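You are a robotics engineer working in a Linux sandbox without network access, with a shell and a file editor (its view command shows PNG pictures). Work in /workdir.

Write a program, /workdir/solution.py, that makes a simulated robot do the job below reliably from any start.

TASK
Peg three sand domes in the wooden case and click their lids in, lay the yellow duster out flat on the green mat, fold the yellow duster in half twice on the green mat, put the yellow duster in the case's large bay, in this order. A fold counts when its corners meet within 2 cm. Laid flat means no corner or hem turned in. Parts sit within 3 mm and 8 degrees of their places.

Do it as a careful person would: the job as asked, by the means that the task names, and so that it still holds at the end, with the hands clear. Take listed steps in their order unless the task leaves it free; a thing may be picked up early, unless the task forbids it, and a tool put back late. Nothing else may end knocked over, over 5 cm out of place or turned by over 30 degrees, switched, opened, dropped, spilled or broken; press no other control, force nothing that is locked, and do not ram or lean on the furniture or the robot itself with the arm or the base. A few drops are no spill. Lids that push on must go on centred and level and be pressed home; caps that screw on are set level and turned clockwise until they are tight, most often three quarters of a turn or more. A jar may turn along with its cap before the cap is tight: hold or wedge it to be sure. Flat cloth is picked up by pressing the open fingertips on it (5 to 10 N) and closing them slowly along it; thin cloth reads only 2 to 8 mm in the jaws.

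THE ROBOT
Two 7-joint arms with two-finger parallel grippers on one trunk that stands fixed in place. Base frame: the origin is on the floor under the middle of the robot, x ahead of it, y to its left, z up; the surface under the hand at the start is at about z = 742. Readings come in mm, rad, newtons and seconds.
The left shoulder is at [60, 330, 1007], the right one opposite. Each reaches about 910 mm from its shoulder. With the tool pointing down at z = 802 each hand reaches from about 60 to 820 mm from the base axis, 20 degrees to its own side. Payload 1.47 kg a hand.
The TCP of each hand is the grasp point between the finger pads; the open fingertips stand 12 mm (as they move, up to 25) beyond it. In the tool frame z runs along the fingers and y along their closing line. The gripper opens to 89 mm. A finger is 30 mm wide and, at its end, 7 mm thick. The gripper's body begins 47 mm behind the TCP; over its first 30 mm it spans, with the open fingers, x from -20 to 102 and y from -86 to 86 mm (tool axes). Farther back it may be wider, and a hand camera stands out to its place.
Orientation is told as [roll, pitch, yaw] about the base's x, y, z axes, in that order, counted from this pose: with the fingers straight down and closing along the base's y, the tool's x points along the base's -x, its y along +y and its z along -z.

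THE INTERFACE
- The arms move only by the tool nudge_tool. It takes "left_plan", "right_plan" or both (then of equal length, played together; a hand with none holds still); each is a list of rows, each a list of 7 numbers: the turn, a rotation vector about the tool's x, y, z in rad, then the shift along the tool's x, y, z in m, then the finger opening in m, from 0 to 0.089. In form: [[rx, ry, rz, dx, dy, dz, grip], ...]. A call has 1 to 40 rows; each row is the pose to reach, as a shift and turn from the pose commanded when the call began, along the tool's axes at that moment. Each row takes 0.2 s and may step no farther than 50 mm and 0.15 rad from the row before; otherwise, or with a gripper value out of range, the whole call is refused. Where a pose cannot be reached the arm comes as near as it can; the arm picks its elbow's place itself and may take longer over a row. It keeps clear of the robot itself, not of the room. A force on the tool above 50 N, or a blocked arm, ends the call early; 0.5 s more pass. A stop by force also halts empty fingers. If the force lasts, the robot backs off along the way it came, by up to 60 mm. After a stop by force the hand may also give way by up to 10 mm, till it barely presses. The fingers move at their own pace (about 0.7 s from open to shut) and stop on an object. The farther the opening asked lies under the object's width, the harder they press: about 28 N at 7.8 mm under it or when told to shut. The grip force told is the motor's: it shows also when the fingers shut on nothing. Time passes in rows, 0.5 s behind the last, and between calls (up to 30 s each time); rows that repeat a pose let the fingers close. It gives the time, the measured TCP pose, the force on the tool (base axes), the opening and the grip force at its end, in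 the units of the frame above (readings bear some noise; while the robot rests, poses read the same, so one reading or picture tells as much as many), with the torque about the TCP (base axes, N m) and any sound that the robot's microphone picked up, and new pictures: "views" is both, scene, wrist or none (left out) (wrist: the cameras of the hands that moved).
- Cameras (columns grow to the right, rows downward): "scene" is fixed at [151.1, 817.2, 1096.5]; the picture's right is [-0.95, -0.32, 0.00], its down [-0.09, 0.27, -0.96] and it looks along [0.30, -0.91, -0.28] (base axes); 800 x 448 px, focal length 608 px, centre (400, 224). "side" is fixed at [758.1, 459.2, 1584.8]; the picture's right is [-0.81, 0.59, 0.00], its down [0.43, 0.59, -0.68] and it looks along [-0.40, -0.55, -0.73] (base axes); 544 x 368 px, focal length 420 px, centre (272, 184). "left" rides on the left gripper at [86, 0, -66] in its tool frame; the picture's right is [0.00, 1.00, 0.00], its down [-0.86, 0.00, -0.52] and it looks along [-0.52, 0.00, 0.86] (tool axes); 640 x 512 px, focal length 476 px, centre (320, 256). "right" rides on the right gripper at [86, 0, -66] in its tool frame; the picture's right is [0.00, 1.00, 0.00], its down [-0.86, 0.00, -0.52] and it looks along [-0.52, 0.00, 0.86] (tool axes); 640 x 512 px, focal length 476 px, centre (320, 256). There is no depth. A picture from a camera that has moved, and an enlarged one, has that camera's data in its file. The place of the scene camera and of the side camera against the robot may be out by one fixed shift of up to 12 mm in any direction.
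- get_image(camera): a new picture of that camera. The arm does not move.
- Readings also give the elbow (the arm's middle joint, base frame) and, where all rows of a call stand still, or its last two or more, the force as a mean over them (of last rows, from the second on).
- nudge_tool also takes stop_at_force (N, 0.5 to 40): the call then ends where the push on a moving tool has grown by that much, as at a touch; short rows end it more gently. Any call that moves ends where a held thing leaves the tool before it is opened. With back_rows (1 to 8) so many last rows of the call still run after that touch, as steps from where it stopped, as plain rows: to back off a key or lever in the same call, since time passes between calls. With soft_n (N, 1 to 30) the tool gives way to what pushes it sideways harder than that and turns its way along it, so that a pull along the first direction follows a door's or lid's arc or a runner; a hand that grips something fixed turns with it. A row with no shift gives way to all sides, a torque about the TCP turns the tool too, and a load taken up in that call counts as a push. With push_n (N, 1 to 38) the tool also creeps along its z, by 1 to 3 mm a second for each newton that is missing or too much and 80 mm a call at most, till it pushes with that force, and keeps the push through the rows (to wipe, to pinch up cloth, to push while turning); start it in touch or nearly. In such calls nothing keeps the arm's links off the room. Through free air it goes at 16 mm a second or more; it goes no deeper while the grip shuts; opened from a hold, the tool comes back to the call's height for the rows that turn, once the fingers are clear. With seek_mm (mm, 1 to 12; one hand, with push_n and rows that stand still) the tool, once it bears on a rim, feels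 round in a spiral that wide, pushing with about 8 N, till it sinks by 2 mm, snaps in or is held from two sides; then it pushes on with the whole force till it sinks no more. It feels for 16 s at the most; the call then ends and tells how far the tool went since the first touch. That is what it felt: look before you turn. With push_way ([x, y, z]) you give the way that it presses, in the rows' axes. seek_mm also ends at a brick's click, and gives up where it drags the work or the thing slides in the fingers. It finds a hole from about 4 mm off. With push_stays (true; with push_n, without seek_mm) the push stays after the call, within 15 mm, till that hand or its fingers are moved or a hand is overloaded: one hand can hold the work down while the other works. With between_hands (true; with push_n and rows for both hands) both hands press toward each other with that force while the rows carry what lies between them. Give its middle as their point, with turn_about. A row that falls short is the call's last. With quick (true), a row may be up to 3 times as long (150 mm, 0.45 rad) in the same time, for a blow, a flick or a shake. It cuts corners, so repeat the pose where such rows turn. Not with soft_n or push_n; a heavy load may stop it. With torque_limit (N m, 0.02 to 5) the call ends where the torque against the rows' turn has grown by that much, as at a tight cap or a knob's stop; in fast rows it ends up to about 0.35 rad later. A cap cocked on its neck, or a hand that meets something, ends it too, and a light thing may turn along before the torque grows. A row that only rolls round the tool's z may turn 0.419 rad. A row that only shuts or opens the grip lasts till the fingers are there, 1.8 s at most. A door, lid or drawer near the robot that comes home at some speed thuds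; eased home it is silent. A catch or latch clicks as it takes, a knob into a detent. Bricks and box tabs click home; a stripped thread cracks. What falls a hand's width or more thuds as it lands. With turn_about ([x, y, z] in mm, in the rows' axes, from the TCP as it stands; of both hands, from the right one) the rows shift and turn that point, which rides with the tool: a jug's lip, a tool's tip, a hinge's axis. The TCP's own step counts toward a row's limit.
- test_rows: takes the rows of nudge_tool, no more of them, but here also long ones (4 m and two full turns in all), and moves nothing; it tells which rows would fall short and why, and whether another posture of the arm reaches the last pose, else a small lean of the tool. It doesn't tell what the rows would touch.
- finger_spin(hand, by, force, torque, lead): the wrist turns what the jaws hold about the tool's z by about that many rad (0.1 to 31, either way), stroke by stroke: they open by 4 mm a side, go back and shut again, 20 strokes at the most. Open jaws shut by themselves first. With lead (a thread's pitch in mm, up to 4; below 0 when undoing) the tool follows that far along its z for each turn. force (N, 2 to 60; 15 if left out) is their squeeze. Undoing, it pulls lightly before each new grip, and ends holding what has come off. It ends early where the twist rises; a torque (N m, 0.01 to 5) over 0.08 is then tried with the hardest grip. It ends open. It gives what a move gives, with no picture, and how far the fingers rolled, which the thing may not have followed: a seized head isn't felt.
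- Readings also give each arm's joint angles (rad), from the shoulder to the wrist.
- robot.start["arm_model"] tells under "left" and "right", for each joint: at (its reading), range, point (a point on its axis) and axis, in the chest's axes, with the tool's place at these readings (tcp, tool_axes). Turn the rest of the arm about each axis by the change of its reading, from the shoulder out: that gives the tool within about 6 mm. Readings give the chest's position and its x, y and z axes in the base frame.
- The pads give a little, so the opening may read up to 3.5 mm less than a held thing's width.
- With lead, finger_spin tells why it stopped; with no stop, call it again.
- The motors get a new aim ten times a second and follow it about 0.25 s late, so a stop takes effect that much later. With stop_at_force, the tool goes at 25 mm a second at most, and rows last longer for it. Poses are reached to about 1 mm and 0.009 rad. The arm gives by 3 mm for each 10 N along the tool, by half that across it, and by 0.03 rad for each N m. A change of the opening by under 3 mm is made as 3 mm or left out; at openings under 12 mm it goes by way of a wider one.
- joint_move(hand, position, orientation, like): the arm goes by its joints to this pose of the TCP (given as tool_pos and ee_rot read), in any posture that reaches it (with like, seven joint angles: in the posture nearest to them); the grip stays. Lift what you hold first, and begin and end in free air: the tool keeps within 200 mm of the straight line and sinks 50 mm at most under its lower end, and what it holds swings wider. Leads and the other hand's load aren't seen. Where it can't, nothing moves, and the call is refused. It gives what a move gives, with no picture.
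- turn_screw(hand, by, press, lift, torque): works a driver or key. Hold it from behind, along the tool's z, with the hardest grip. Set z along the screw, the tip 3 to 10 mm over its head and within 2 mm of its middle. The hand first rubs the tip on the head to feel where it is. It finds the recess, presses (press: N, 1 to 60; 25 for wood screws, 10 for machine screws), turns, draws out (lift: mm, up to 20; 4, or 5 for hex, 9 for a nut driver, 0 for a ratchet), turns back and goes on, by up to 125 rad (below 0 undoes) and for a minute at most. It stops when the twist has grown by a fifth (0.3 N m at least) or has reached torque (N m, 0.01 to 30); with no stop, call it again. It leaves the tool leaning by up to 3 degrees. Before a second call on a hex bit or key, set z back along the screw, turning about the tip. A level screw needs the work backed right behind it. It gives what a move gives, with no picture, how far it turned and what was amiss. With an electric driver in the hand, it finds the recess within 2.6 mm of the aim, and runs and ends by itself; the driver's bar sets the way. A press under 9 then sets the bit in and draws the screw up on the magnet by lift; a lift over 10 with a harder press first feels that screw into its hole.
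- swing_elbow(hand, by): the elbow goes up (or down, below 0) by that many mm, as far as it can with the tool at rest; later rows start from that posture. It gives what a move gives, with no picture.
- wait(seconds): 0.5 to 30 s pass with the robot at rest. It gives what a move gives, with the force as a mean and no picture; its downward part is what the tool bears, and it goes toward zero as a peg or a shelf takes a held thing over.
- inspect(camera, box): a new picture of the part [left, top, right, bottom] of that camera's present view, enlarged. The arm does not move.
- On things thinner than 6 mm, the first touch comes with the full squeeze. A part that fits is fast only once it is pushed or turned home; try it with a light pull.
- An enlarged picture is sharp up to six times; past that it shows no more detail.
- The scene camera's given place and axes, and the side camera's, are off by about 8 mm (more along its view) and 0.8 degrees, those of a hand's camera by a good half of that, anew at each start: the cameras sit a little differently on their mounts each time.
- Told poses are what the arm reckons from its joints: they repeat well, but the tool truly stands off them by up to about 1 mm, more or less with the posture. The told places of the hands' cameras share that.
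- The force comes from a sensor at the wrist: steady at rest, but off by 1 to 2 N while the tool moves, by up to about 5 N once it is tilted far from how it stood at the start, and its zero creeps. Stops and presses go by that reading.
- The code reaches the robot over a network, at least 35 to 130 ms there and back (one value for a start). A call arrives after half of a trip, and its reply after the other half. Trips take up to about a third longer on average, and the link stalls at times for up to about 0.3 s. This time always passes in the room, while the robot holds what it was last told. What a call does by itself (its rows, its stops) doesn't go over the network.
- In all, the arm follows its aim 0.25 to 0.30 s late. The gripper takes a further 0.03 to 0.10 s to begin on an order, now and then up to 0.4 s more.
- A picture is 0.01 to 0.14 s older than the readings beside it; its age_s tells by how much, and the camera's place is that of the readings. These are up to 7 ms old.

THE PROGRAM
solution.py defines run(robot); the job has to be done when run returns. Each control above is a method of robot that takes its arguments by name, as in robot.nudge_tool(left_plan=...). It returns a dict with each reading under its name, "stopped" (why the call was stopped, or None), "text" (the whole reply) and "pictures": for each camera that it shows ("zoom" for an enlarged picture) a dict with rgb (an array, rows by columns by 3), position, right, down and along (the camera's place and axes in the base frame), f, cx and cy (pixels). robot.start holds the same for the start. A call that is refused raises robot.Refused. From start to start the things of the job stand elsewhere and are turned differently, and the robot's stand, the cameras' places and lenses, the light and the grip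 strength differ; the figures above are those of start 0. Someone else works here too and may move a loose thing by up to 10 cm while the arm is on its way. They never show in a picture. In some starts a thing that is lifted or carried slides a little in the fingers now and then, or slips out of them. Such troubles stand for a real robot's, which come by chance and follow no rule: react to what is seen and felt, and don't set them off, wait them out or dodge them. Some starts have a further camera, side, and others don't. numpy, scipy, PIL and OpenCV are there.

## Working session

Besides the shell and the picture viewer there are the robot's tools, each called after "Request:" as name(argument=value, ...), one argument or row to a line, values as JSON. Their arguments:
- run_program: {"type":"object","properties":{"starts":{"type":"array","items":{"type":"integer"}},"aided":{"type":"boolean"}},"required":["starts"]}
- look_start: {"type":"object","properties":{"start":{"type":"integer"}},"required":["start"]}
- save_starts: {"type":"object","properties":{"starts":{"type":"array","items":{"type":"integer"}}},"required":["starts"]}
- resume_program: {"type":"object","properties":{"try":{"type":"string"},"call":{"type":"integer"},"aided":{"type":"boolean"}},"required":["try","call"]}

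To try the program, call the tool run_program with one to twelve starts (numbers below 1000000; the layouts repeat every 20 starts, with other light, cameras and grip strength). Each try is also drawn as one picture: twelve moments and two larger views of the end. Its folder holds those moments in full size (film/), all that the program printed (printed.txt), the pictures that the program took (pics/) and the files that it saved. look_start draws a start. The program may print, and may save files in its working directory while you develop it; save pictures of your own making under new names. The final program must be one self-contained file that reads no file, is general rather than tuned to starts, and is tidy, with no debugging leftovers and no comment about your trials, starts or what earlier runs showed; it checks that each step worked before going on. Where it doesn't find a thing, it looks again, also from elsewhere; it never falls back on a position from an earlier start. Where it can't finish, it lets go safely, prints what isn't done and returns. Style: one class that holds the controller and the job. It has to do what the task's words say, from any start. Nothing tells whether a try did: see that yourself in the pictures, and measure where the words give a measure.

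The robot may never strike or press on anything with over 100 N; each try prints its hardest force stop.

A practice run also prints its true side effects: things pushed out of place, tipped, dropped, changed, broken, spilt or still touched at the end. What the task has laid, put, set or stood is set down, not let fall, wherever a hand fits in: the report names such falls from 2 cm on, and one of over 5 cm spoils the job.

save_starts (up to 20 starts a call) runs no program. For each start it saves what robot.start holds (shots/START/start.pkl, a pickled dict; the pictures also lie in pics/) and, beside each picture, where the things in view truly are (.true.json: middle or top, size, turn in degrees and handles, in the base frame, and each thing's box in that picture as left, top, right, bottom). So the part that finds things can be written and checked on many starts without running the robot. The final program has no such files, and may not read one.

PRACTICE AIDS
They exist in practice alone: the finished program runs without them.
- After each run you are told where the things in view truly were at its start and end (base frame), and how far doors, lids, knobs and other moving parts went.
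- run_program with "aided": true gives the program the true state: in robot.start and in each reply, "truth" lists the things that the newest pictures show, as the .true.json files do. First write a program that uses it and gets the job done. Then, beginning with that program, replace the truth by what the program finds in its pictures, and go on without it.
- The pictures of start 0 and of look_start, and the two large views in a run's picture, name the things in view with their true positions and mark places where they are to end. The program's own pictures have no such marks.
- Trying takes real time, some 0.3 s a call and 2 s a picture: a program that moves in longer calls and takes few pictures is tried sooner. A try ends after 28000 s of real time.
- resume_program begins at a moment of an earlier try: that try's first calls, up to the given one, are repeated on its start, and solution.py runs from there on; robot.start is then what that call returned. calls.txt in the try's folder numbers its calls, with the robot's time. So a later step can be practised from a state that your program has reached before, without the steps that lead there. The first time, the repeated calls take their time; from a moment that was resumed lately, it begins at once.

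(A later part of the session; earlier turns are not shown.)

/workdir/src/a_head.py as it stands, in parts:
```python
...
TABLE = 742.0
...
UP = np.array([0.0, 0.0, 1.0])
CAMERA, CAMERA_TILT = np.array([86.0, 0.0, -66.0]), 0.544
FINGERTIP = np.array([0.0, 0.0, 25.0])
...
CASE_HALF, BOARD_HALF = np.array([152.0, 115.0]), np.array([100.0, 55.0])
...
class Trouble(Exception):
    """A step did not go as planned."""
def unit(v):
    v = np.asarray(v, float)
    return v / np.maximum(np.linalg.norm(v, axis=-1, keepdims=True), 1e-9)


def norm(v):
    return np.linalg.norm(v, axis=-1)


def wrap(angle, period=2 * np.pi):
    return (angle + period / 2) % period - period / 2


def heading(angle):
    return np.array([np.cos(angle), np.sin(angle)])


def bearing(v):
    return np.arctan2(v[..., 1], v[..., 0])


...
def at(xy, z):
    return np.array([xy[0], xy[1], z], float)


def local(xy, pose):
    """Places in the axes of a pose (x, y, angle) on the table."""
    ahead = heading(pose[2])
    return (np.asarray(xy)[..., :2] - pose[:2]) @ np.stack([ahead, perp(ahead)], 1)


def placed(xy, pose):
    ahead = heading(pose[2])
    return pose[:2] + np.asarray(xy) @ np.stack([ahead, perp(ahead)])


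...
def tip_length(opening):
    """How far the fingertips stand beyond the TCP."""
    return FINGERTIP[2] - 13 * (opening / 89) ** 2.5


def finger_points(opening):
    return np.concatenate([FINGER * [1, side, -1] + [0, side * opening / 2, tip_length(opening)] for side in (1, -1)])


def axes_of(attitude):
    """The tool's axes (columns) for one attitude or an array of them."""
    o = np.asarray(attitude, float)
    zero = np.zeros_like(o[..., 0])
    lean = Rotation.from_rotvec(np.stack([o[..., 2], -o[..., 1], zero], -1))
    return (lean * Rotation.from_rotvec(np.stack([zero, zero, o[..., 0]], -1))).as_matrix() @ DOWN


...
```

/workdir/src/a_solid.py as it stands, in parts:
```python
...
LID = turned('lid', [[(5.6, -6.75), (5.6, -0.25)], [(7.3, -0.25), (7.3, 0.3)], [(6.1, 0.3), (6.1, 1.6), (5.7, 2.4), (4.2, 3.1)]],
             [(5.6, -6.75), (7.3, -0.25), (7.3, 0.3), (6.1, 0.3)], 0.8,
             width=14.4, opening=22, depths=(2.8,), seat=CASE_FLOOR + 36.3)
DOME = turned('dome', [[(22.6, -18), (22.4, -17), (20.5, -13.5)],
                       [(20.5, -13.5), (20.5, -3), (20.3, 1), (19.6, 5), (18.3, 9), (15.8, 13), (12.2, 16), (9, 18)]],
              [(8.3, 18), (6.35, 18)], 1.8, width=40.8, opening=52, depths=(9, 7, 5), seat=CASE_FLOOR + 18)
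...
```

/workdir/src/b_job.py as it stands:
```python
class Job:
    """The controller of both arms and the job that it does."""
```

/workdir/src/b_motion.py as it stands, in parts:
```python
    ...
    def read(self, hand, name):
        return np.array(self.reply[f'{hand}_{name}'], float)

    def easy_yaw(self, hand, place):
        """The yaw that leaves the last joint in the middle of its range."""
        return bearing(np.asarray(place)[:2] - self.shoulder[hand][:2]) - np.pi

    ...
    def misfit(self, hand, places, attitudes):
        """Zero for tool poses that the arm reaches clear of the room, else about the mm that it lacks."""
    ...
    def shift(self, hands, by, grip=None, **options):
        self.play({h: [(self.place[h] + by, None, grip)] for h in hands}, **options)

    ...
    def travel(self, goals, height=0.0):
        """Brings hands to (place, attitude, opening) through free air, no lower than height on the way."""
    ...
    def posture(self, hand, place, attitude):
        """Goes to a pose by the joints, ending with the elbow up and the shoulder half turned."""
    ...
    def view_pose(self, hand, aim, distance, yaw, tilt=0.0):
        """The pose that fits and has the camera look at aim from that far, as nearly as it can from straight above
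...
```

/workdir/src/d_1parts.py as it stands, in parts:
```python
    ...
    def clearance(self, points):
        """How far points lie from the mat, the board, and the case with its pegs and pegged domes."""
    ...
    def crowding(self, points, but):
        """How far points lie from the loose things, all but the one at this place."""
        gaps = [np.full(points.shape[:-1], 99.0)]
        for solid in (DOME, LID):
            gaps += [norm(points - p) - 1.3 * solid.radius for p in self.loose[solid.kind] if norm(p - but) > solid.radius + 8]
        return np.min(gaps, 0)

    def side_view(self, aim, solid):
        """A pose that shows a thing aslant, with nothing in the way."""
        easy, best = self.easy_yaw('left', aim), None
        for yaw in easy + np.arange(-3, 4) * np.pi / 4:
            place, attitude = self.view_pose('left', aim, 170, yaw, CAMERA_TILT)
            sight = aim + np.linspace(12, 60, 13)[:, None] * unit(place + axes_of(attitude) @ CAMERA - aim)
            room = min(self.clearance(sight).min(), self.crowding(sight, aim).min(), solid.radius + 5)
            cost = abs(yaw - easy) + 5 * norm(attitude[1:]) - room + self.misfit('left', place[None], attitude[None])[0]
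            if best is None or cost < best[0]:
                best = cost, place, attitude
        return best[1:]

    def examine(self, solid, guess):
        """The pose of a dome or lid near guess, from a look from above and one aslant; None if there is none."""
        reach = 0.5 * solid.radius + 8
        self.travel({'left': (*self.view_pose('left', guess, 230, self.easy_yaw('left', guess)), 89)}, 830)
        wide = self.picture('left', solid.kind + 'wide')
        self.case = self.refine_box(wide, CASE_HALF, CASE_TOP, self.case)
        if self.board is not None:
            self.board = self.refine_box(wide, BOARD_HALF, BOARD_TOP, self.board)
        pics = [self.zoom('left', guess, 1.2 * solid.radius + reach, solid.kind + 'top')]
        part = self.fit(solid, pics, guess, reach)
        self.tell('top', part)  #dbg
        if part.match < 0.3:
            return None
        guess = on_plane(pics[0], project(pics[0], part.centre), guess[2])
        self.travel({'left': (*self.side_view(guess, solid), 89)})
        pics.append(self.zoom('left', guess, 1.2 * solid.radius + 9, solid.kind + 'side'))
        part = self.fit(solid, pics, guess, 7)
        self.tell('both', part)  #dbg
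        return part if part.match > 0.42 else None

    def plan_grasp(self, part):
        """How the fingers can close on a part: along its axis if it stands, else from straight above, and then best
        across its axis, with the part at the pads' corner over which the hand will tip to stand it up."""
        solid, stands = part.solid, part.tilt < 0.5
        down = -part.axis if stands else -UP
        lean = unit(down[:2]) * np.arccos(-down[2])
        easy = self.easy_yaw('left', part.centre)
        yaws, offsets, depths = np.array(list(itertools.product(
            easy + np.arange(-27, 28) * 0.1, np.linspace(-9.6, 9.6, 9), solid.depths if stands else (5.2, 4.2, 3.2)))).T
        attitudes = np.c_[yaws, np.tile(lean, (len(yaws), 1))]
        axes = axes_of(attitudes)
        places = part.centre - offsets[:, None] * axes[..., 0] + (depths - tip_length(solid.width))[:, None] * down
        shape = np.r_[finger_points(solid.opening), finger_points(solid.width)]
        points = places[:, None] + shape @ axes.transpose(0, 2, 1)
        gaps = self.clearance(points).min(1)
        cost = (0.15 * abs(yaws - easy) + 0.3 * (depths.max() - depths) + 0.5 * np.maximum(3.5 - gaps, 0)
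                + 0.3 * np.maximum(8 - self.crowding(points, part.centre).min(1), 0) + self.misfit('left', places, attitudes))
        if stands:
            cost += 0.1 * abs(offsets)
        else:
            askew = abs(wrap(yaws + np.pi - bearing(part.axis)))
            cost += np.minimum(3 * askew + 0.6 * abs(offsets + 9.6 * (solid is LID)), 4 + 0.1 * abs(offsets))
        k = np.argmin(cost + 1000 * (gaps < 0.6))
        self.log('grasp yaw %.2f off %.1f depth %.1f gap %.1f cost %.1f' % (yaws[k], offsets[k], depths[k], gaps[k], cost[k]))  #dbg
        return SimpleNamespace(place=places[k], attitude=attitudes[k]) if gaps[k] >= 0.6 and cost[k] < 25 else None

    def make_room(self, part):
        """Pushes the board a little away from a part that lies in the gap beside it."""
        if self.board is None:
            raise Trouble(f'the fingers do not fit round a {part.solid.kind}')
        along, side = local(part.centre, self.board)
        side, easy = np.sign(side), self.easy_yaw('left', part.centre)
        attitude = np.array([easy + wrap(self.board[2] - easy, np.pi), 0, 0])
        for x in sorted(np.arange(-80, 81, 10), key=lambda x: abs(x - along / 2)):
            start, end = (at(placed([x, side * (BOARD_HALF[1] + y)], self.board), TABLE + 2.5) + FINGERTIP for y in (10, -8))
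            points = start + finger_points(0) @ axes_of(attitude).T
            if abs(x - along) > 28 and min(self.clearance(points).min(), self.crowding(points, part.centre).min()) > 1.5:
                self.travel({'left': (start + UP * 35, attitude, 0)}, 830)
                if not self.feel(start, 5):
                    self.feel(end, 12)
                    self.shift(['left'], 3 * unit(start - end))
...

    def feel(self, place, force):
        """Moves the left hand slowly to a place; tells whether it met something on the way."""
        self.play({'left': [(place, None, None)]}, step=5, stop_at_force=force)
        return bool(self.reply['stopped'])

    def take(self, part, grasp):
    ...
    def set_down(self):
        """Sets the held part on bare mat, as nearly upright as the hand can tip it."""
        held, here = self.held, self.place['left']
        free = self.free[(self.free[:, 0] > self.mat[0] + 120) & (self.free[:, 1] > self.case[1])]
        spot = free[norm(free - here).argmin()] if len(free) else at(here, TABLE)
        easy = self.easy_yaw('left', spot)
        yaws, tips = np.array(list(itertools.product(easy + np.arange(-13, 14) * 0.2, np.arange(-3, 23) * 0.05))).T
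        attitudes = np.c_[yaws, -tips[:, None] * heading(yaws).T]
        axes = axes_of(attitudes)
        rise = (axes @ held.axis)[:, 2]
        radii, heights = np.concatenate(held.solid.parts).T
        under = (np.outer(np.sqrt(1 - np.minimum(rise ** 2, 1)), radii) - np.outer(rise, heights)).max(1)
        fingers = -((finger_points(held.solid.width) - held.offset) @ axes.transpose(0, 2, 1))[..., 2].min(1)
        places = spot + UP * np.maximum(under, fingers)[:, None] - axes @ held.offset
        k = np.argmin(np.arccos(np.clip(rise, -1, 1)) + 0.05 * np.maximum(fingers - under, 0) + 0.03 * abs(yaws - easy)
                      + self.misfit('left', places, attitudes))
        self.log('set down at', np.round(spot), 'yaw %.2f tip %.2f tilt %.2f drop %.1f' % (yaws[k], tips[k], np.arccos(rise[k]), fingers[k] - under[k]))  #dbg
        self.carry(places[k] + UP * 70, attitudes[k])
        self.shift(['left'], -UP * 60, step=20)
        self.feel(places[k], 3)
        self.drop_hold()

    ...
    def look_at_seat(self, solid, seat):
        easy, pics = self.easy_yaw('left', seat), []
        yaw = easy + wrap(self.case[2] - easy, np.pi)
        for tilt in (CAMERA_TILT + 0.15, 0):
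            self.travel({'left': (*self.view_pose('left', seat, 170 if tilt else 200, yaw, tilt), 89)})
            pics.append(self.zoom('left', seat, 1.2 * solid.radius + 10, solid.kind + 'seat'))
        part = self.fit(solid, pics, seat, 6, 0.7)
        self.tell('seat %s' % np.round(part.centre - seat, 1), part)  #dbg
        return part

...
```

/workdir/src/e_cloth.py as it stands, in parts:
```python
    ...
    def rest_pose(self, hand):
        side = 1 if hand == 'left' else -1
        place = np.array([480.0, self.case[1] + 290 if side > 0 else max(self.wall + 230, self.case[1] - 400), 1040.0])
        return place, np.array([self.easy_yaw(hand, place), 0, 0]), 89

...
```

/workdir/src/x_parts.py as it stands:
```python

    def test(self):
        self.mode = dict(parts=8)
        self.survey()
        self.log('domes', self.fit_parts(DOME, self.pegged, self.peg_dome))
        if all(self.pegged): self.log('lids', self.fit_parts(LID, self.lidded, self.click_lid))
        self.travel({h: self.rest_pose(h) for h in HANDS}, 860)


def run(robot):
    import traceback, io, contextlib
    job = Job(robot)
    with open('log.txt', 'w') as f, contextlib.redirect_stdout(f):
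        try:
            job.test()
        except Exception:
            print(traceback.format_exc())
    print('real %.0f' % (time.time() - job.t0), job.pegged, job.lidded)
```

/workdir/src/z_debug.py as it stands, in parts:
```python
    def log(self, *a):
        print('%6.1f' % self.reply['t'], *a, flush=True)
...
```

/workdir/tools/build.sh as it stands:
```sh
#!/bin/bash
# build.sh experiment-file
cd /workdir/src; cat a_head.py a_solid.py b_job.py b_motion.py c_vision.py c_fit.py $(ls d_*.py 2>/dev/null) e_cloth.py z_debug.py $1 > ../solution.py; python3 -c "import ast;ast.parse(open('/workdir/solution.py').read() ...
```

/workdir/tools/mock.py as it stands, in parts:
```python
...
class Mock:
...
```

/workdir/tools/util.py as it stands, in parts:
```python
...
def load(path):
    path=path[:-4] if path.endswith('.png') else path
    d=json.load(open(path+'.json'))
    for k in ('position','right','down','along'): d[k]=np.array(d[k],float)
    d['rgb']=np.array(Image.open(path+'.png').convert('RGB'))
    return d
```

```bash
cd /workdir && cat > tools/grasps.py <<'E'
from mock import *
import os; os.chdir('/workdir/tmp')
D={k:(c,b) for k,p,c,b in pickle.load(open('coarse.pkl','rb')) if p['position'][2]>1200}
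for s in (LID,DOME):
  for k,i,c,a in pickle.load(open(s.kind+'.pkl','rb')):
    m=Mock(k); j=Job(m); m.job=j; j.say=j.keep=lambda *a:None; j.watch=lambda:None
    T=m.start['truth']; g=lambda n:[t for t in T if t['name']==n][0]
    j.case=np.r_[g('wooden case')['centre'][:2],0]; j.board=np.r_[g('dome board')['centre'][:2],D[k][1][2]]; j.wall=j.case[1]-690; j.mat=j.case[:2]-[191,660]
    j.loose={'dome':[np.array(t['centre']) for t in T if t['name'].endswith('dome') and s is DOME],'lid':[np.array(t['centre']) for t in T if t['name'].endswith('lid')]}
    j.pegged=[s is LID]*3; j.free=np.array([[*(j.board[:2]+[0,120]),742]]); j.log=lambda *a:print(*a,end=' | ')
    part=SimpleNamespace(solid=s,centre=c,axis=a,tilt=np.arccos(a[2])); t=time.time()
    print(s.kind,k,i,c.round(),round(np.degrees(part.tilt)),end=' '); G=j.plan_grasp(part); print(round(time.time()-t,1),end=' ')
    j.posture('left',*j.view_pose('left',c,230,j.easy_yaw('left',c))); j.posture('right',*j.rest_pose('right')[:2])
    try:
        if G is None: j.make_room(part); print('ROOM',end='')
        else:
            m.nudge0=m.nudge_tool
            def nt(**kw):
                r=m.nudge0(**kw); r['left_width']=max(r['left_width'],s.width); r['left_finger_force']=20; return r
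            m.nudge_tool=nt
            j.take(part,G)
            if part.tilt>0.5: j.set_down()
    except Trouble as e: print('TROUBLE',e,end='')
    print()
E
python3 tools/grasps.py
```

```text
lid 0 3 [302. 212. 756.] 0 grasp yaw -3.60 off 0.0 depth 2.8 gap 3.5 cost 0.0 | 0.3 
lid 0 4 [245. 292. 749.] 0 grasp yaw -3.24 off -9.6 depth 2.8 gap 3.8 cost 14.6 | 0.2    MISFIT left 14 [255. 291. 771.] [-3.24  0.01  0.  ] span [121.] bend [0.48] roll [-0.1] wall [0.] {'stop_at_force': 6}
   MISFIT left 14 [255. 291. 771.] [-3.24  0.01  0.  ] span [121.] bend [0.48] roll [-0.1] wall [0.] {}
   MISFIT left 13 [255. 291. 775.] [-3.24  0.01  0.  ] span [122.] bend [0.51] roll [-0.1] wall [0.] {}

lid 0 5 [447. 198. 756.] 0 grasp yaw -3.47 off 0.0 depth 2.8 gap 3.5 cost 0.0 | 0.2 
lid 11 3 [523. 386. 756.] 0 grasp yaw -3.02 off 0.0 depth 2.8 gap 3.5 cost 0.0 | 0.2 
lid 11 4 [542. 340. 749.] 1 grasp yaw -1.82 off 0.0 depth 2.8 gap 4.1 cost 0.2 | 0.3 
lid 11 5 [437. 400. 749.] 74 grasp yaw -3.16 off 9.6 depth 5.2 gap 1.6 cost 5.9 | 0.8 set down at [546. 537. 742.] yaw -2.74 tip -0.15 tilt 1.14 drop -2.0 | 
lid 13 3 [561. 211. 750.] 9 grasp yaw -3.17 off 0.0 depth 2.8 gap -1.5 cost 2.5 | 0.2 ROOM
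lid 13 4 [471. 174. 748.] 129 grasp yaw -4.50 off -9.6 depth 3.2 gap -3.8 cost 4.4 | 0.6 ROOM
lid 13 5 [434. 319. 749.] 0 grasp yaw -1.57 off -4.8 depth 2.8 gap 4.1 cost 0.7 | 0.2 
lid 16 3 [348. 314. 749.] 0 grasp yaw -3.20 off 9.6 depth 2.8 gap 2.7 cost 1.4 | 0.2 
lid 16 4 [464. 278. 747.] 147 grasp yaw -1.57 off -2.4 depth 4.2 gap 1.1 cost 6.0 | 0.6 set down at [459. 476. 742.] yaw -2.79 tip -0.05 tilt 2.54 drop -0.2 | 
lid 16 5 [555. 305. 757.] 0 grasp yaw -3.19 off 0.0 depth 2.8 gap 3.9 cost 0.0 | 0.2 
lid 17 3 [342. 290. 749.] 0 grasp yaw -3.28 off 7.2 depth 2.8 gap 3.9 cost 0.7 | 0.2 
lid 17 4 [463. 186. 749.] 74 grasp yaw -4.68 off -9.6 depth 5.2 gap -3.4 cost 3.7 | 0.6 ROOM
lid 17 5 [578. 212. 747.] 147 grasp yaw -2.27 off -9.6 depth 3.2 gap 1.9 cost 1.6 | 0.6 set down at [455. 370. 742.] yaw -4.24 tip 1.10 tilt 1.47 drop -1.5 | 
lid 19 3 [375. 251. 757.] 1 grasp yaw -3.19 off 0.0 depth 2.8 gap 4.0 cost 0.0 | 0.2 
lid 19 4 [340. 237. 757.] 0 grasp yaw -3.26 off 0.0 depth 2.8 gap 3.9 cost 0.0 | 0.2 
lid 19 5 [432. 176. 750.] 74 grasp yaw -1.43 off -9.6 depth 5.2 gap 2.8 cost 3.5 | 0.6 set down at [321. 374. 742.] yaw -1.98 tip 0.85 tilt 0.94 drop -1.3 | 
lid 2 3 [261. 273. 748.] 129 grasp yaw -3.72 off -9.6 depth 4.2 gap -4.2 cost 4.3 | 0.6 ROOM
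lid 2 4 [337. 418. 749.] 0 grasp yaw -4.73 off 4.8 depth 2.8 gap 3.4 cost 0.8 | 0.2 
lid 2 5 [397. 359. 756.] 0 grasp yaw -3.06 off 0.0 depth 2.8 gap 3.7 cost 0.0 | 0.2 
lid 6 3 [311. 174. 756.] 0 grasp yaw -3.70 off 0.0 depth 2.8 gap 3.5 cost 0.0 | 0.2 
lid 6 4 [364. 158. 756.] 0 grasp yaw -3.66 off 0.0 depth 2.8 gap 3.5 cost 0.0 | 0.2 
lid 6 5 [474. 169. 757.] 0 grasp yaw -3.51 off 0.0 depth 2.8 gap 4.1 cost 0.0 | 0.2 
lid 9 3 [241. 308. 749.] 0 grasp yaw -3.16 off 2.4 depth 2.8 gap 1.5 cost 31.7 | 0.2 ROOM
lid 9 4 [382. 355. 756.] 0 grasp yaw -3.06 off 0.0 depth 2.8 gap 3.3 cost 0.1 | 0.2 
lid 9 5 [305. 360. 756.] 0 grasp yaw -3.02 off 0.0 depth 2.8 gap 3.4 cost 0.1 | 0.2 
dome 0 0 [304. 269. 767.] 0 grasp yaw -3.38 off 0.0 depth 9.0 gap 8.3 cost 0.0 | 0.7 
dome 0 1 [372. 266. 768.] 0 grasp yaw -3.34 off 0.0 depth 9.0 gap 8.5 cost 0.0 | 0.7 
dome 0 2 [449. 255. 768.] 1 grasp yaw -3.33 off 0.0 depth 9.0 gap 8.6 cost 0.0 | 0.6 
dome 11 0 [432. 451. 764.] 14 grasp yaw -2.83 off -9.6 depth 5.0 gap 12.8 cost 12.4 | 0.6 
dome 11 1 [548. 442. 768.] 1 grasp yaw -2.92 off 0.0 depth 9.0 gap 8.6 cost 0.0 | 0.6 
dome 11 2 [615. 466. 768.] 0 grasp yaw -2.90 off 0.0 depth 9.0 gap 8.6 cost 0.0 | 0.6 
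dome 13 0 [368. 292. 768.] 0 grasp yaw -3.77 off 0.0 depth 9.0 gap 8.9 cost 0.1 | 0.6 
dome 13 1 [367. 218. 768.] 0 grasp yaw -3.89 off 0.0 depth 9.0 gap 8.6 cost 0.1 | 0.6 
dome 13 2 [552. 291. 768.] 0 grasp yaw -3.22 off 0.0 depth 9.0 gap 9.0 cost 0.0 | 0.7 
dome 16 0 [354. 413. 765.] 16 grasp yaw -2.87 off 0.0 depth 5.0 gap 10.8 cost 12.2 | 0.7 
dome 16 1 [495. 422. 765.] 17 grasp yaw -2.93 off 0.0 depth 9.0 gap 5.6 cost 0.0 | 0.7 
dome 16 2 [575. 386. 766.] 17 grasp yaw -3.03 off 0.0 depth 9.0 gap 9.6 cost 0.0 | 0.7 
dome 17 0 [400. 205. 768.] 0 grasp yaw -3.99 off 0.0 depth 9.0 gap 7.8 cost 0.1 | 0.8 
dome 17 1 [411. 279. 768.] 0 grasp yaw -3.99 off 0.0 depth 9.0 gap 8.9 cost 0.1 | 0.7 
dome 17 2 [523. 274. 768.] 0 grasp yaw -3.26 off 0.0 depth 9.0 gap 9.0 cost 0.0 | 0.7 
dome 19 0 [251. 276. 769.] 0 grasp yaw -3.42 off -9.6 depth 9.0 gap 9.3 cost 1.0 | 0.7 
dome 19 1 [319. 279. 769.] 1 grasp yaw -3.44 off 0.0 depth 9.0 gap 9.6 cost 0.0 | 0.6 
dome 19 2 [402. 322. 766.] 19 grasp yaw -3.16 off 0.0 depth 9.0 gap 5.9 cost 0.0 | 0.6 
dome 2 0 [260. 416. 765.] 15 grasp yaw -2.73 off 0.0 depth 9.0 gap 6.7 cost 0.0 | 0.7    MISFIT left 30 [229. 420. 888.] [-2.73  0.37  0.  ] span [105.] bend [1.25] roll [0.54] wall [0.] {'quick': True}

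dome 2 1 [331. 308. 768.] 0 grasp yaw -3.22 off 0.0 depth 9.0 gap 8.5 cost 0.0 | 0.7 
dome 2 2 [413. 415. 765.] 18 grasp yaw -2.90 off 0.0 depth 9.0 gap 5.0 cost 0.0 | 0.7 
dome 6 0 [291. 218. 765.] 16 grasp yaw -3.79 off -9.6 depth 5.0 gap 12.2 cost 17.6 | 0.6    MISFIT left 15 [294. 212. 784.] [-3.79  0.28  0.01] span [131.] bend [0.14] roll [0.02] wall [0.] {'stop_at_force': 6}
   MISFIT left 15 [294. 212. 784.] [-3.79  0.28  0.01] span [131.] bend [0.14] roll [0.02] wall [0.] {}
   MISFIT left 12 [293. 212. 788.] [-3.79  0.28  0.01] span [131.] bend [0.17] roll [-0.09] wall [0.] {}

dome 6 1 [405. 272. 764.] 15 grasp yaw -3.31 off 0.0 depth 9.0 gap 6.2 cost 0.0 | 0.7 
dome 6 2 [472. 227. 768.] 1 grasp yaw -3.39 off 0.0 depth 9.0 gap 9.0 cost 0.0 | 0.6 
dome 9 0 [247. 399. 765.] 17 grasp yaw -2.49 off -9.6 depth 9.0 gap 7.5 cost 53.1 | 0.7    MISFIT left 27 [237. 381. 889.] [-2.83  0.25  0.23] span [108.] bend [1.29] roll [-0.44] wall [0.] {'quick': True}
ROOM
dome 9 1 [387. 418. 765.] 16 grasp yaw -2.88 off 0.0 depth 9.0 gap 5.3 cost 0.0 | 0.7 
dome 9 2 [452. 333. 768.] 1 grasp yaw -3.13 off 0.0 depth 9.0 gap 9.0 cost 0.0 | 0.7 
```

```bash
cd /workdir && cat tools/kin.py | head -60; python3 - <<'E'
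import pickle,json,glob,numpy as np
s=pickle.load(open('/workdir/shots/9/start.pkl','rb'))
print(s['arm_model']['left']['range'])
for d in ('017_start9','017_start2','017_start0'):
  print(d, open(f'/workdir/runs/{d}/log.txt').read().count('short'))
  for l in open(f'/workdir/runs/{d}/track.txt'):
    r=json.loads(l)
    if r['left_tool_pos'][0]<270: print(r['left_tool_pos'],r['left_ee_rot'],r['left_joint angles'],r['left_elbow'])
E
```

```text
import pickle, numpy as np
from scipy.spatial.transform import Rotation as Rot
S=pickle.load(open('/workdir/shots/0/start.pkl','rb'))
def fk(h,q,S=S):
    m=S['arm_model'][h]
    pts=np.array(m['point']+[m['tcp']],float); ax=np.array(m['axis'],float); T=np.array(m['tool_axes']).T
    for i in range(7):
        R=Rot.from_rotvec(ax[i]*(q[i]-m['at'][i])).as_matrix()
        pts[i+1:]=(pts[i+1:]-pts[i])@R.T+pts[i]; ax[i+1:]=ax[i+1:]@R.T; T=R@T
    return pts+[0,0,1007],ax,T
if __name__=='__main__':
    for q in ([1.7,-0.7,-2.1,2.,-0.8,0.9,0.1],[1.3,-0.6,-1.8,2.3,-0.8,0.8,0],[1.3,-0.4,-0.9,2.,-0.3,1.4,0.5],[1.4,-0.3,-1,1.7,-0.3,1.6,0.4],[1.3,0.3,-1.1,2.4,0.4,0.7,-0.2]):
        p,ax,T=fk('right',q); print(q,'\n',np.round(p[2:]).tolist(), np.round(ax[3],2))
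    for i in range(20):
        s=pickle.load(open(f'/workdir/shots/{i}/start.pkl','rb'))
        import json
        t=json.load(open(f'/workdir/shots/{i}/pics/000_scene.true.json'))['things']
        c=[x for x in t if x['name']=='wooden case'][0]['centre']
        print(i,c,'wall~',c[1]-695,'R',s['right_joint angles'],s['right_elbow'],'L',s['left_joint angles'],s['left_elbow'])
[[-3.05433, 3.05433], [-2.02458, 2.05949], [-3.05433, 3.05433], [-0.05236, 3.15905], [-3.05433, 3.05433], [-1.65806, 3.10669], [-3.05433, 3.05433]]
017_start9 0
[237.8, 133.5, 914.3] [-0.116, 0.548, 3.112] [0.243, -1.464, 1.108, 2.932, 0.747, 1.112, 0.515] [-231.9, 353.9, 1062.1]
[244.6, 398.7, 835.2] [0.004, 0.0, 2.921] [-0.48, -0.908, 0.176, 3.126, 0.176, 0.925, -0.7] [-112.0, 229.8, 1228.1]
[240.0, 305.6, 828.8] [0.003, 0.002, -2.411] [0.808, -1.337, -0.939, 3.119, -0.937, 1.347, 1.52] [-102.1, 560.0, 1105.1]
017_start2 0
[236.5, 134.6, 914.7] [-0.115, 0.546, 3.108] [0.199, -1.56, 1.136, 2.923, 0.826, 1.19, 0.445] [-236.0, 341.2, 1032.1]
[260.2, 416.0, 834.4] [0.0, 0.0, 2.187] [-0.485, -0.756, 0.11, 3.07, 0.101, 0.827, -1.429] [-82.0, 249.0, 1256.1]
[261.3, 272.1, 827.4] [0.0, -0.004, -2.466] [-0.183, -0.88, 0.627, 3.075, 0.6, 0.937, 0.538] [-130.0, 263.2, 1227.1]
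017_start0 0
[237.4, 51.0, 914.4] [-0.007, 0.545, 3.14] [0.131, -1.22, 1.199, 2.763, 0.782, 0.915, 0.627] [-212.9, 317.1, 1125.0]
[244.6, 291.5, 828.3] [-0.006, 0.007, -2.128] [-0.08, -0.984, 0.449, 3.149, 0.44, 0.979, 0.935] [-155.2, 290.0, 1208.0]
```

```bash
cd /workdir && python3 - <<'E'
s=open('src/d_1parts.py').read()
a=s.index("    def side_view("); b=s.index("    def examine(")
s=s[:a]+'''    def look_at(self, aim, solid, tilt):
        """Takes the left camera to where it sees a thing from above, or that much aslant, with nothing in the way."""
        easy, options = self.easy_yaw('left', aim), []
        for yaw in easy + np.arange(-6, 7) * 0.42:
            place, attitude = self.view_pose('left', aim, 170 if tilt else 220, yaw, tilt)
            eye = unit(place + axes_of(attitude) @ CAMERA - aim)
            sight = aim + np.linspace(12, 60, 13)[:, None] * eye
            room = min(self.clearance(sight).min(), self.crowding(sight, aim).min(), LID.radius + 3)
            options.append((0.5 * abs(yaw - easy) + 0.5 * abs(yaw - self.attitude['left'][0]) + 12 * abs(np.arccos(eye[2]) - tilt)
                            - room + self.misfit('left', place[None], attitude[None])[0], place, attitude))
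        self.travel({'left': (*min(options, key=lambda option: option[0])[1:], 89)}, 830)

'''+s[b:]
s=s.replace("self.travel({'left': (*self.view_pose('left', guess, 230, self.easy_yaw('left', guess)), 89)}, 830)","self.look_at(guess, solid, 0)")
s=s.replace("self.travel({'left': (*self.side_view(guess, solid), 89)})","self.look_at(guess, solid, CAMERA_TILT)")
s=s.replace('''        easy, pics = self.easy_yaw('left', seat), []
        yaw = easy + wrap(self.case[2] - easy, np.pi)
        for tilt in (CAMERA_TILT + 0.15, 0):
            self.travel({'left': (*self.view_pose('left', seat, 170 if tilt else 200, yaw, tilt), 89)})
''','''        pics = []
        for tilt in (0, CAMERA_TILT):
            self.look_at(seat + UP * solid.foot, solid, tilt)
''')
s=s.replace("self.look_at(guess, solid, ","self.look_at(guess, ").replace("self.look_at(seat + UP * solid.foot, solid, ","self.look_at(seat + UP * solid.foot, ").replace("def look_at(self, aim, solid, tilt)","def look_at(self, aim, tilt)")
a=s.index("    def plan_grasp("); b=s.index("    def feel(")
s=s[:a]+'''    def plan_grasp(self, part):
        """How the fingers can close on a part: along its axis if it stands, else from straight above, and then best
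        across its axis, with the part at the pads' corner over which the hand will tip to stand it up."""
        solid, stands = part.solid, part.tilt < 0.5
        lean = -unit(part.axis[:2]) * part.tilt * stands
        easy = self.easy_yaw('left', part.centre)
        shape = np.r_[finger_points(solid.opening), finger_points(solid.width)]
        for pitch in (0, 0.1, -0.1, 0.2, -0.2, 0.3, -0.3, 0.45):
            yaws, offsets, depths = np.array(list(itertools.product(
                easy + wrap(self.case[2] - easy, np.pi / 32) + np.arange(-27, 28) * np.pi / 32,
                np.linspace(-1, 1, 9) * (9.6 if solid is LID else 4), solid.depths if stands else (5.2, 4.2, 3.2)))).T
            attitudes = np.c_[yaws, lean + pitch * heading(yaws).T]
            axes = axes_of(attitudes)
            places = part.centre - offsets[:, None] * axes[..., 0] + (depths - tip_length(solid.width))[:, None] * axes[..., 2]
            cost = 0.15 * abs(yaws - easy) + 0.3 * (depths.max() - depths)
            if stands:
                cost += 0.1 * abs(offsets)
            else:
                askew = abs(wrap(yaws + np.pi - bearing(part.axis)))
                cost += np.minimum(3 * askew + 0.6 * (offsets - offsets.min()), 4 + 0.1 * abs(offsets))
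            reached = np.flatnonzero(self.misfit('left', places, attitudes) == 0)
            points = places[reached, None] + shape @ axes[reached].transpose(0, 2, 1)
            gaps = self.clearance(points).min(1)
            cost = cost[reached] + 0.6 * np.maximum(3.5 - gaps, 0) + 0.3 * np.maximum(8 - self.crowding(points, part.centre).min(1), 0)
            if (gaps > 0.9).any():
                k = reached[np.argmin(cost + 100 * (gaps <= 0.9))]
                self.log('grasp yaw %.2f pitch %.2f off %.1f depth %.1f gap %.1f cost %.1f' % (yaws[k], pitch, offsets[k], depths[k], gaps[reached == k][0], cost[reached == k][0]))  #dbg
                return SimpleNamespace(place=places[k], attitude=attitudes[k])
            if len(reached) > 0.6 * len(yaws):
                break
        return None

    def make_room(self, part):
        """Pushes the board a little away from a part that lies too close to it for the fingers."""
        if self.board is None or self.clearance(part.centre + UP * 4) > 25:
            raise Trouble(f'the fingers do not fit round a {part.solid.kind}')
        beside = local(part.centre, self.board)
        across = np.argmax(abs(beside) - BOARD_HALF)
        out, along = np.eye(2)[across] * np.sign(beside[across]), np.eye(2)[1 - across]
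        easy = self.easy_yaw('left', part.centre)
        attitude = np.array([easy + wrap(self.board[2] + bearing(along) - easy, np.pi), 0, 0])
        for share in sorted(np.linspace(-0.8, 0.8, 17), key=abs):
            start, end = (at(placed(BOARD_HALF * (out + share * along) + out * off, self.board), TABLE + 2.5) + FINGERTIP
                          for off in (10, -4))
            points = start + finger_points(0) @ axes_of(attitude).T
            if (min(self.clearance(points).min(), self.crowding(points, part.centre).min(), norm(points - part.centre).min() - 11) > 1.5
                    and self.misfit('left', start[None], attitude[None])[0] < 10):
                self.travel({'left': (start + UP * 35, attitude, 0)}, 830)
                if not self.feel(start, 5):
                    self.feel(end, 12)
                    self.shift(['left'], 3 * unit(start - end))
                self.shift(['left'], UP * 60)
                return
        raise Trouble(f'there is no room beside a {part.solid.kind}')

'''+s[b:]
open('src/d_1parts.py','w').write(s)
E
tools/build.sh x_parts.py; python3 tools/grasps.py | grep -v "pitch 0.00 off 0.0"
```

```text
lid 0 4 [245. 292. 749.] 0 grasp yaw -3.34 pitch 0.10 off 0.0 depth 2.8 gap 2.5 cost 0.6 | 0.0 
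lid 11 5 [437. 400. 749.] 74 grasp yaw -3.14 pitch 0.00 off 9.6 depth 5.2 gap 1.6 cost 6.1 | 0.5 set down at [546. 537. 742.] yaw -2.74 tip -0.15 tilt 1.14 drop -2.0 | 
lid 13 3 [561. 211. 750.] 9 0.1 ROOM
lid 13 4 [471. 174. 748.] 129 0.5 ROOM
lid 13 5 [434. 319. 749.] 0 grasp yaw -4.71 pitch 0.00 off 4.8 depth 2.8 gap 4.1 cost 0.7 | 0.1 
lid 16 3 [348. 314. 749.] 0 grasp yaw -3.14 pitch 0.00 off 9.6 depth 2.8 gap 2.5 cost 1.6 | 0.1 
lid 16 4 [464. 278. 747.] 147 grasp yaw -4.71 pitch 0.00 off 2.4 depth 4.2 gap 1.1 cost 6.2 | 0.4 set down at [459. 476. 742.] yaw -3.99 tip 1.10 tilt 1.74 drop 9.7 | 
lid 17 3 [342. 290. 749.] 0 grasp yaw -3.14 pitch 0.00 off 4.8 depth 2.8 gap 3.4 cost 0.6 | 0.1 
lid 17 4 [463. 186. 749.] 74 0.5 ROOM
lid 17 5 [578. 212. 747.] 147 grasp yaw -2.26 pitch 0.00 off -9.6 depth 3.2 gap 1.9 cost 1.8 | 0.4 set down at [455. 370. 742.] yaw -4.24 tip 1.10 tilt 1.47 drop -1.5 | 
lid 19 5 [432. 176. 750.] 74 grasp yaw -1.47 pitch 0.00 off -9.6 depth 4.2 gap 3.8 cost 3.6 | 0.4 set down at [321. 374. 742.] yaw -1.98 tip 0.85 tilt 0.97 drop -2.0 | 
lid 2 3 [261. 273. 748.] 129 1.4 ROOM
lid 2 4 [337. 418. 749.] 0 grasp yaw -1.57 pitch 0.00 off -4.8 depth 2.8 gap 3.7 cost 0.7 | 0.1 
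lid 9 3 [241. 308. 749.] 0 grasp yaw -3.24 pitch 0.20 off 9.6 depth 2.8 gap 2.9 cost 1.4 | 0.1    MISFIT left 30 [226. 299. 875.] [-3.26  0.22  0.05] span [105.] bend [1.38] roll [-0.3] wall [0.] {'quick': True}

dome 11 0 [432. 451. 764.] 14 grasp yaw -2.85 pitch 0.10 off 0.0 depth 9.0 gap 8.3 cost 0.0 | 0.1 
dome 16 0 [354. 413. 765.] 16 grasp yaw -2.85 pitch 0.10 off 0.0 depth 9.0 gap 8.2 cost 0.0 | 0.2 
dome 19 0 [251. 276. 769.] 0 grasp yaw -3.44 pitch 0.10 off 0.0 depth 9.0 gap 7.9 cost 0.0 | 0.3    MISFIT left 24 [229. 272. 893.] [-3.42  0.3   0.  ] span [111.] bend [1.34] roll [-0.37] wall [0.] {'quick': True}


dome 6 0 [291. 218. 765.] 16 grasp yaw -3.63 pitch 0.10 off 0.0 depth 9.0 gap 8.2 cost 0.0 | 0.1 
dome 9 0 [247. 399. 765.] 17 grasp yaw -2.75 pitch 0.30 off 0.0 depth 9.0 gap 8.2 cost 0.0 | 0.2    MISFIT left 28 [230. 382. 889.] [-2.78  0.25  0.18] span [107.] bend [1.35] roll [-0.4] wall [0.] {'quick': True}
```

```bash
cd /workdir && sed -i 's/0.05 \* np.maximum(fingers - under, 0)/0.2 * np.maximum(fingers - under, 0)/' src/d_1parts.py && tools/build.sh x_parts.py
```

```text
(no output)
```

Request:
run_program(
  starts=[0,9,17],
  aided=true,
)

```text
start 0: the program ran to its end; ended at 263 s after 148 calls; force stops 0; side effects: none; picture: runs/018_start0/film.png
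truly, at the start (base frame, mm): collared sand dome middle [306.0, 269.0, 768.0], turned -93.0 degrees; collared sand dome middle [374.0, 266.0, 768.0], turned -93.0 degrees; collared sand dome middle [450.0, 255.0, 768.0], turned -39.0 degrees; cast lid middle [303.0, 211.0, 756.0], turned -93.0 degrees; cast lid middle [246.0, 292.0, 748.0], turned -35.0 degrees; cast lid middle [448.0, 198.0, 756.0], turned -23.0 degrees; yellow duster middle [467.0, -279.0, 761.0], its own corners [[425.0, -302.0, 743.0], [341.0, -322.0, 744.0], [506.0, -220.0, 775.0], [587.0, -269.0, 743.0]], 21% lying open; green mat top [591.0, 10.0, 742.0], turned -90.0 degrees; case's large bay top [427.0, 50.0, 748.0], turned -90.0 degrees; wooden case middle [390.0, 50.0, 754.0], turned -90.0 degrees; dome board middle [372.0, 242.0, 746.0], turned -93.0 degrees
truly, at the end (base frame, mm): collared sand dome middle [281.0, -15.0, 766.0], turned 2.0 degrees; collared sand dome middle [282.0, 53.0, 766.0], turned -81.0 degrees; collared sand dome middle [282.0, 121.0, 766.0], turned -6.0 degrees; cast lid middle [303.0, 211.0, 756.0], turned -93.0 degrees; cast lid middle [246.0, 292.0, 748.0], turned -35.0 degrees; cast lid middle [448.0, 198.0, 756.0], turned -23.0 degrees; yellow duster middle [467.0, -279.0, 761.0], its own corners [[425.0, -302.0, 743.0], [341.0, -322.0, 744.0], [506.0, -220.0, 775.0], [587.0, -269.0, 743.0]], 21% lying open; green mat top [591.0, 10.0, 742.0], turned -90.0 degrees; case's large bay top [431.0, 51.0, 748.0], turned -91.0 degrees; dome board middle [372.0, 242.0, 746.0], turned -93.0 degrees; wooden case middle [394.0, 52.0, 754.0], turned -91.0 degrees
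real 457 [np.True_, np.True_, np.True_] [False, False, False]

start 9: the program ran to its end; ended at 513 s after 274 calls; force stops 0; side effects: none; picture: runs/018_start9/film.png
truly, at the start (base frame, mm): collared sand dome middle [247.0, 399.0, 765.0], turned -72.0 degrees; collared sand dome middle [387.0, 418.0, 765.0], turned 94.0 degrees; collared sand dome middle [452.0, 333.0, 768.0], turned 135.0 degrees; cast lid middle [241.0, 308.0, 748.0], turned -22.0 degrees; cast lid middle [382.0, 355.0, 756.0], turned -175.0 degrees; cast lid middle [305.0, 360.0, 756.0], turned -171.0 degrees; yellow duster middle [525.0, -189.0, 764.0], its own corners [[491.0, -193.0, 743.0], [405.0, -155.0, 761.0], [576.0, -141.0, 785.0], [635.0, -256.0, 743.0]], 25% lying open; green mat top [591.0, 110.0, 742.0], turned -90.0 degrees; case's large bay top [427.0, 150.0, 748.0], turned -90.0 degrees; wooden case middle [390.0, 150.0, 754.0], turned -90.0 degrees; dome board middle [355.0, 350.0, 746.0], turned -90.0 degrees
truly, at the end (base frame, mm): collared sand dome middle [276.0, 85.0, 766.0], turned -73.0 degrees; collared sand dome middle [277.0, 221.0, 766.0], turned 29.0 degrees; collared sand dome middle [277.0, 153.0, 766.0], turned 66.0 degrees; cast lid middle [276.0, 85.0, 785.0], turned -10.0 degrees; cast lid middle [382.0, 355.0, 756.0], turned -175.0 degrees; cast lid middle [511.0, 324.0, 748.0], turned -12.0 degrees; yellow duster middle [525.0, -189.0, 764.0], its own corners [[491.0, -193.0, 743.0], [405.0, -155.0, 761.0], [576.0, -141.0, 785.0], [635.0, -256.0, 743.0]], 25% lying open; green mat top [591.0, 110.0, 742.0], turned -90.0 degrees; case's large bay top [425.0, 152.0, 748.0], turned -91.0 degrees; dome board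 middle [355.0, 350.0, 746.0], turned -90.0 degrees; wooden case middle [388.0, 152.0, 754.0], turned -91.0 degrees
real 871 [np.True_, np.True_, np.True_] [False, False, False]

start 17: the program ran to its end; ended at 551 s after 280 calls; force stops 0; side effects: none; picture: runs/018_start17/film.png
truly, at the start (base frame, mm): collared sand dome middle [401.0, 206.0, 768.0], turned -103.0 degrees; collared sand dome middle [411.0, 279.0, 768.0], turned -171.0 degrees; collared sand dome middle [523.0, 274.0, 768.0], turned -90.0 degrees; cast lid middle [342.0, 291.0, 748.0], turned 9.0 degrees; cast lid middle [463.0, 187.0, 749.0], turned 22.0 degrees; cast lid middle [578.0, 212.0, 748.0], turned 147.0 degrees; yellow duster middle [635.0, -268.0, 762.0], its own corners [[630.0, -280.0, 743.0], [534.0, -302.0, 754.0], [596.0, -286.0, 786.0], [774.0, -266.0, 743.0]], 26% lying open; green mat top [691.0, 10.0, 742.0], turned -90.0 degrees; case's large bay top [527.0, 50.0, 748.0], turned -90.0 degrees; wooden case middle [490.0, 50.0, 754.0], turned -90.0 degrees; dome board middle [455.0, 250.0, 746.0], turned -90.0 degrees
truly, at the end (base frame, mm): collared sand dome middle [376.0, -15.0, 766.0], turned -123.0 degrees; collared sand dome middle [376.0, 52.0, 766.0], turned 160.0 degrees; collared sand dome middle [377.0, 120.0, 766.0], turned -102.0 degrees; cast lid middle [376.0, -15.0, 785.0], turned 22.0 degrees; cast lid middle [463.0, 187.0, 749.0], turned 22.0 degrees; cast lid middle [701.0, 54.0, 748.0], turned -35.0 degrees; yellow duster middle [635.0, -268.0, 762.0], its own corners [[630.0, -280.0, 743.0], [534.0, -302.0, 754.0], [596.0, -286.0, 786.0], [774.0, -266.0, 743.0]], 26% lying open; green mat top [691.0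, 10.0, 742.0], turned -90.0 degrees; case's large bay top [525.0, 51.0, 748.0], turned -90.0 degrees; dome board middle [455.0, 250.0, 746.0], turned -90.0 degrees; wooden case middle [488.0, 51.0, 754.0], turned -90.0 degrees
real 903 [np.True_, np.True_, np.True_] [False, False, False]
```

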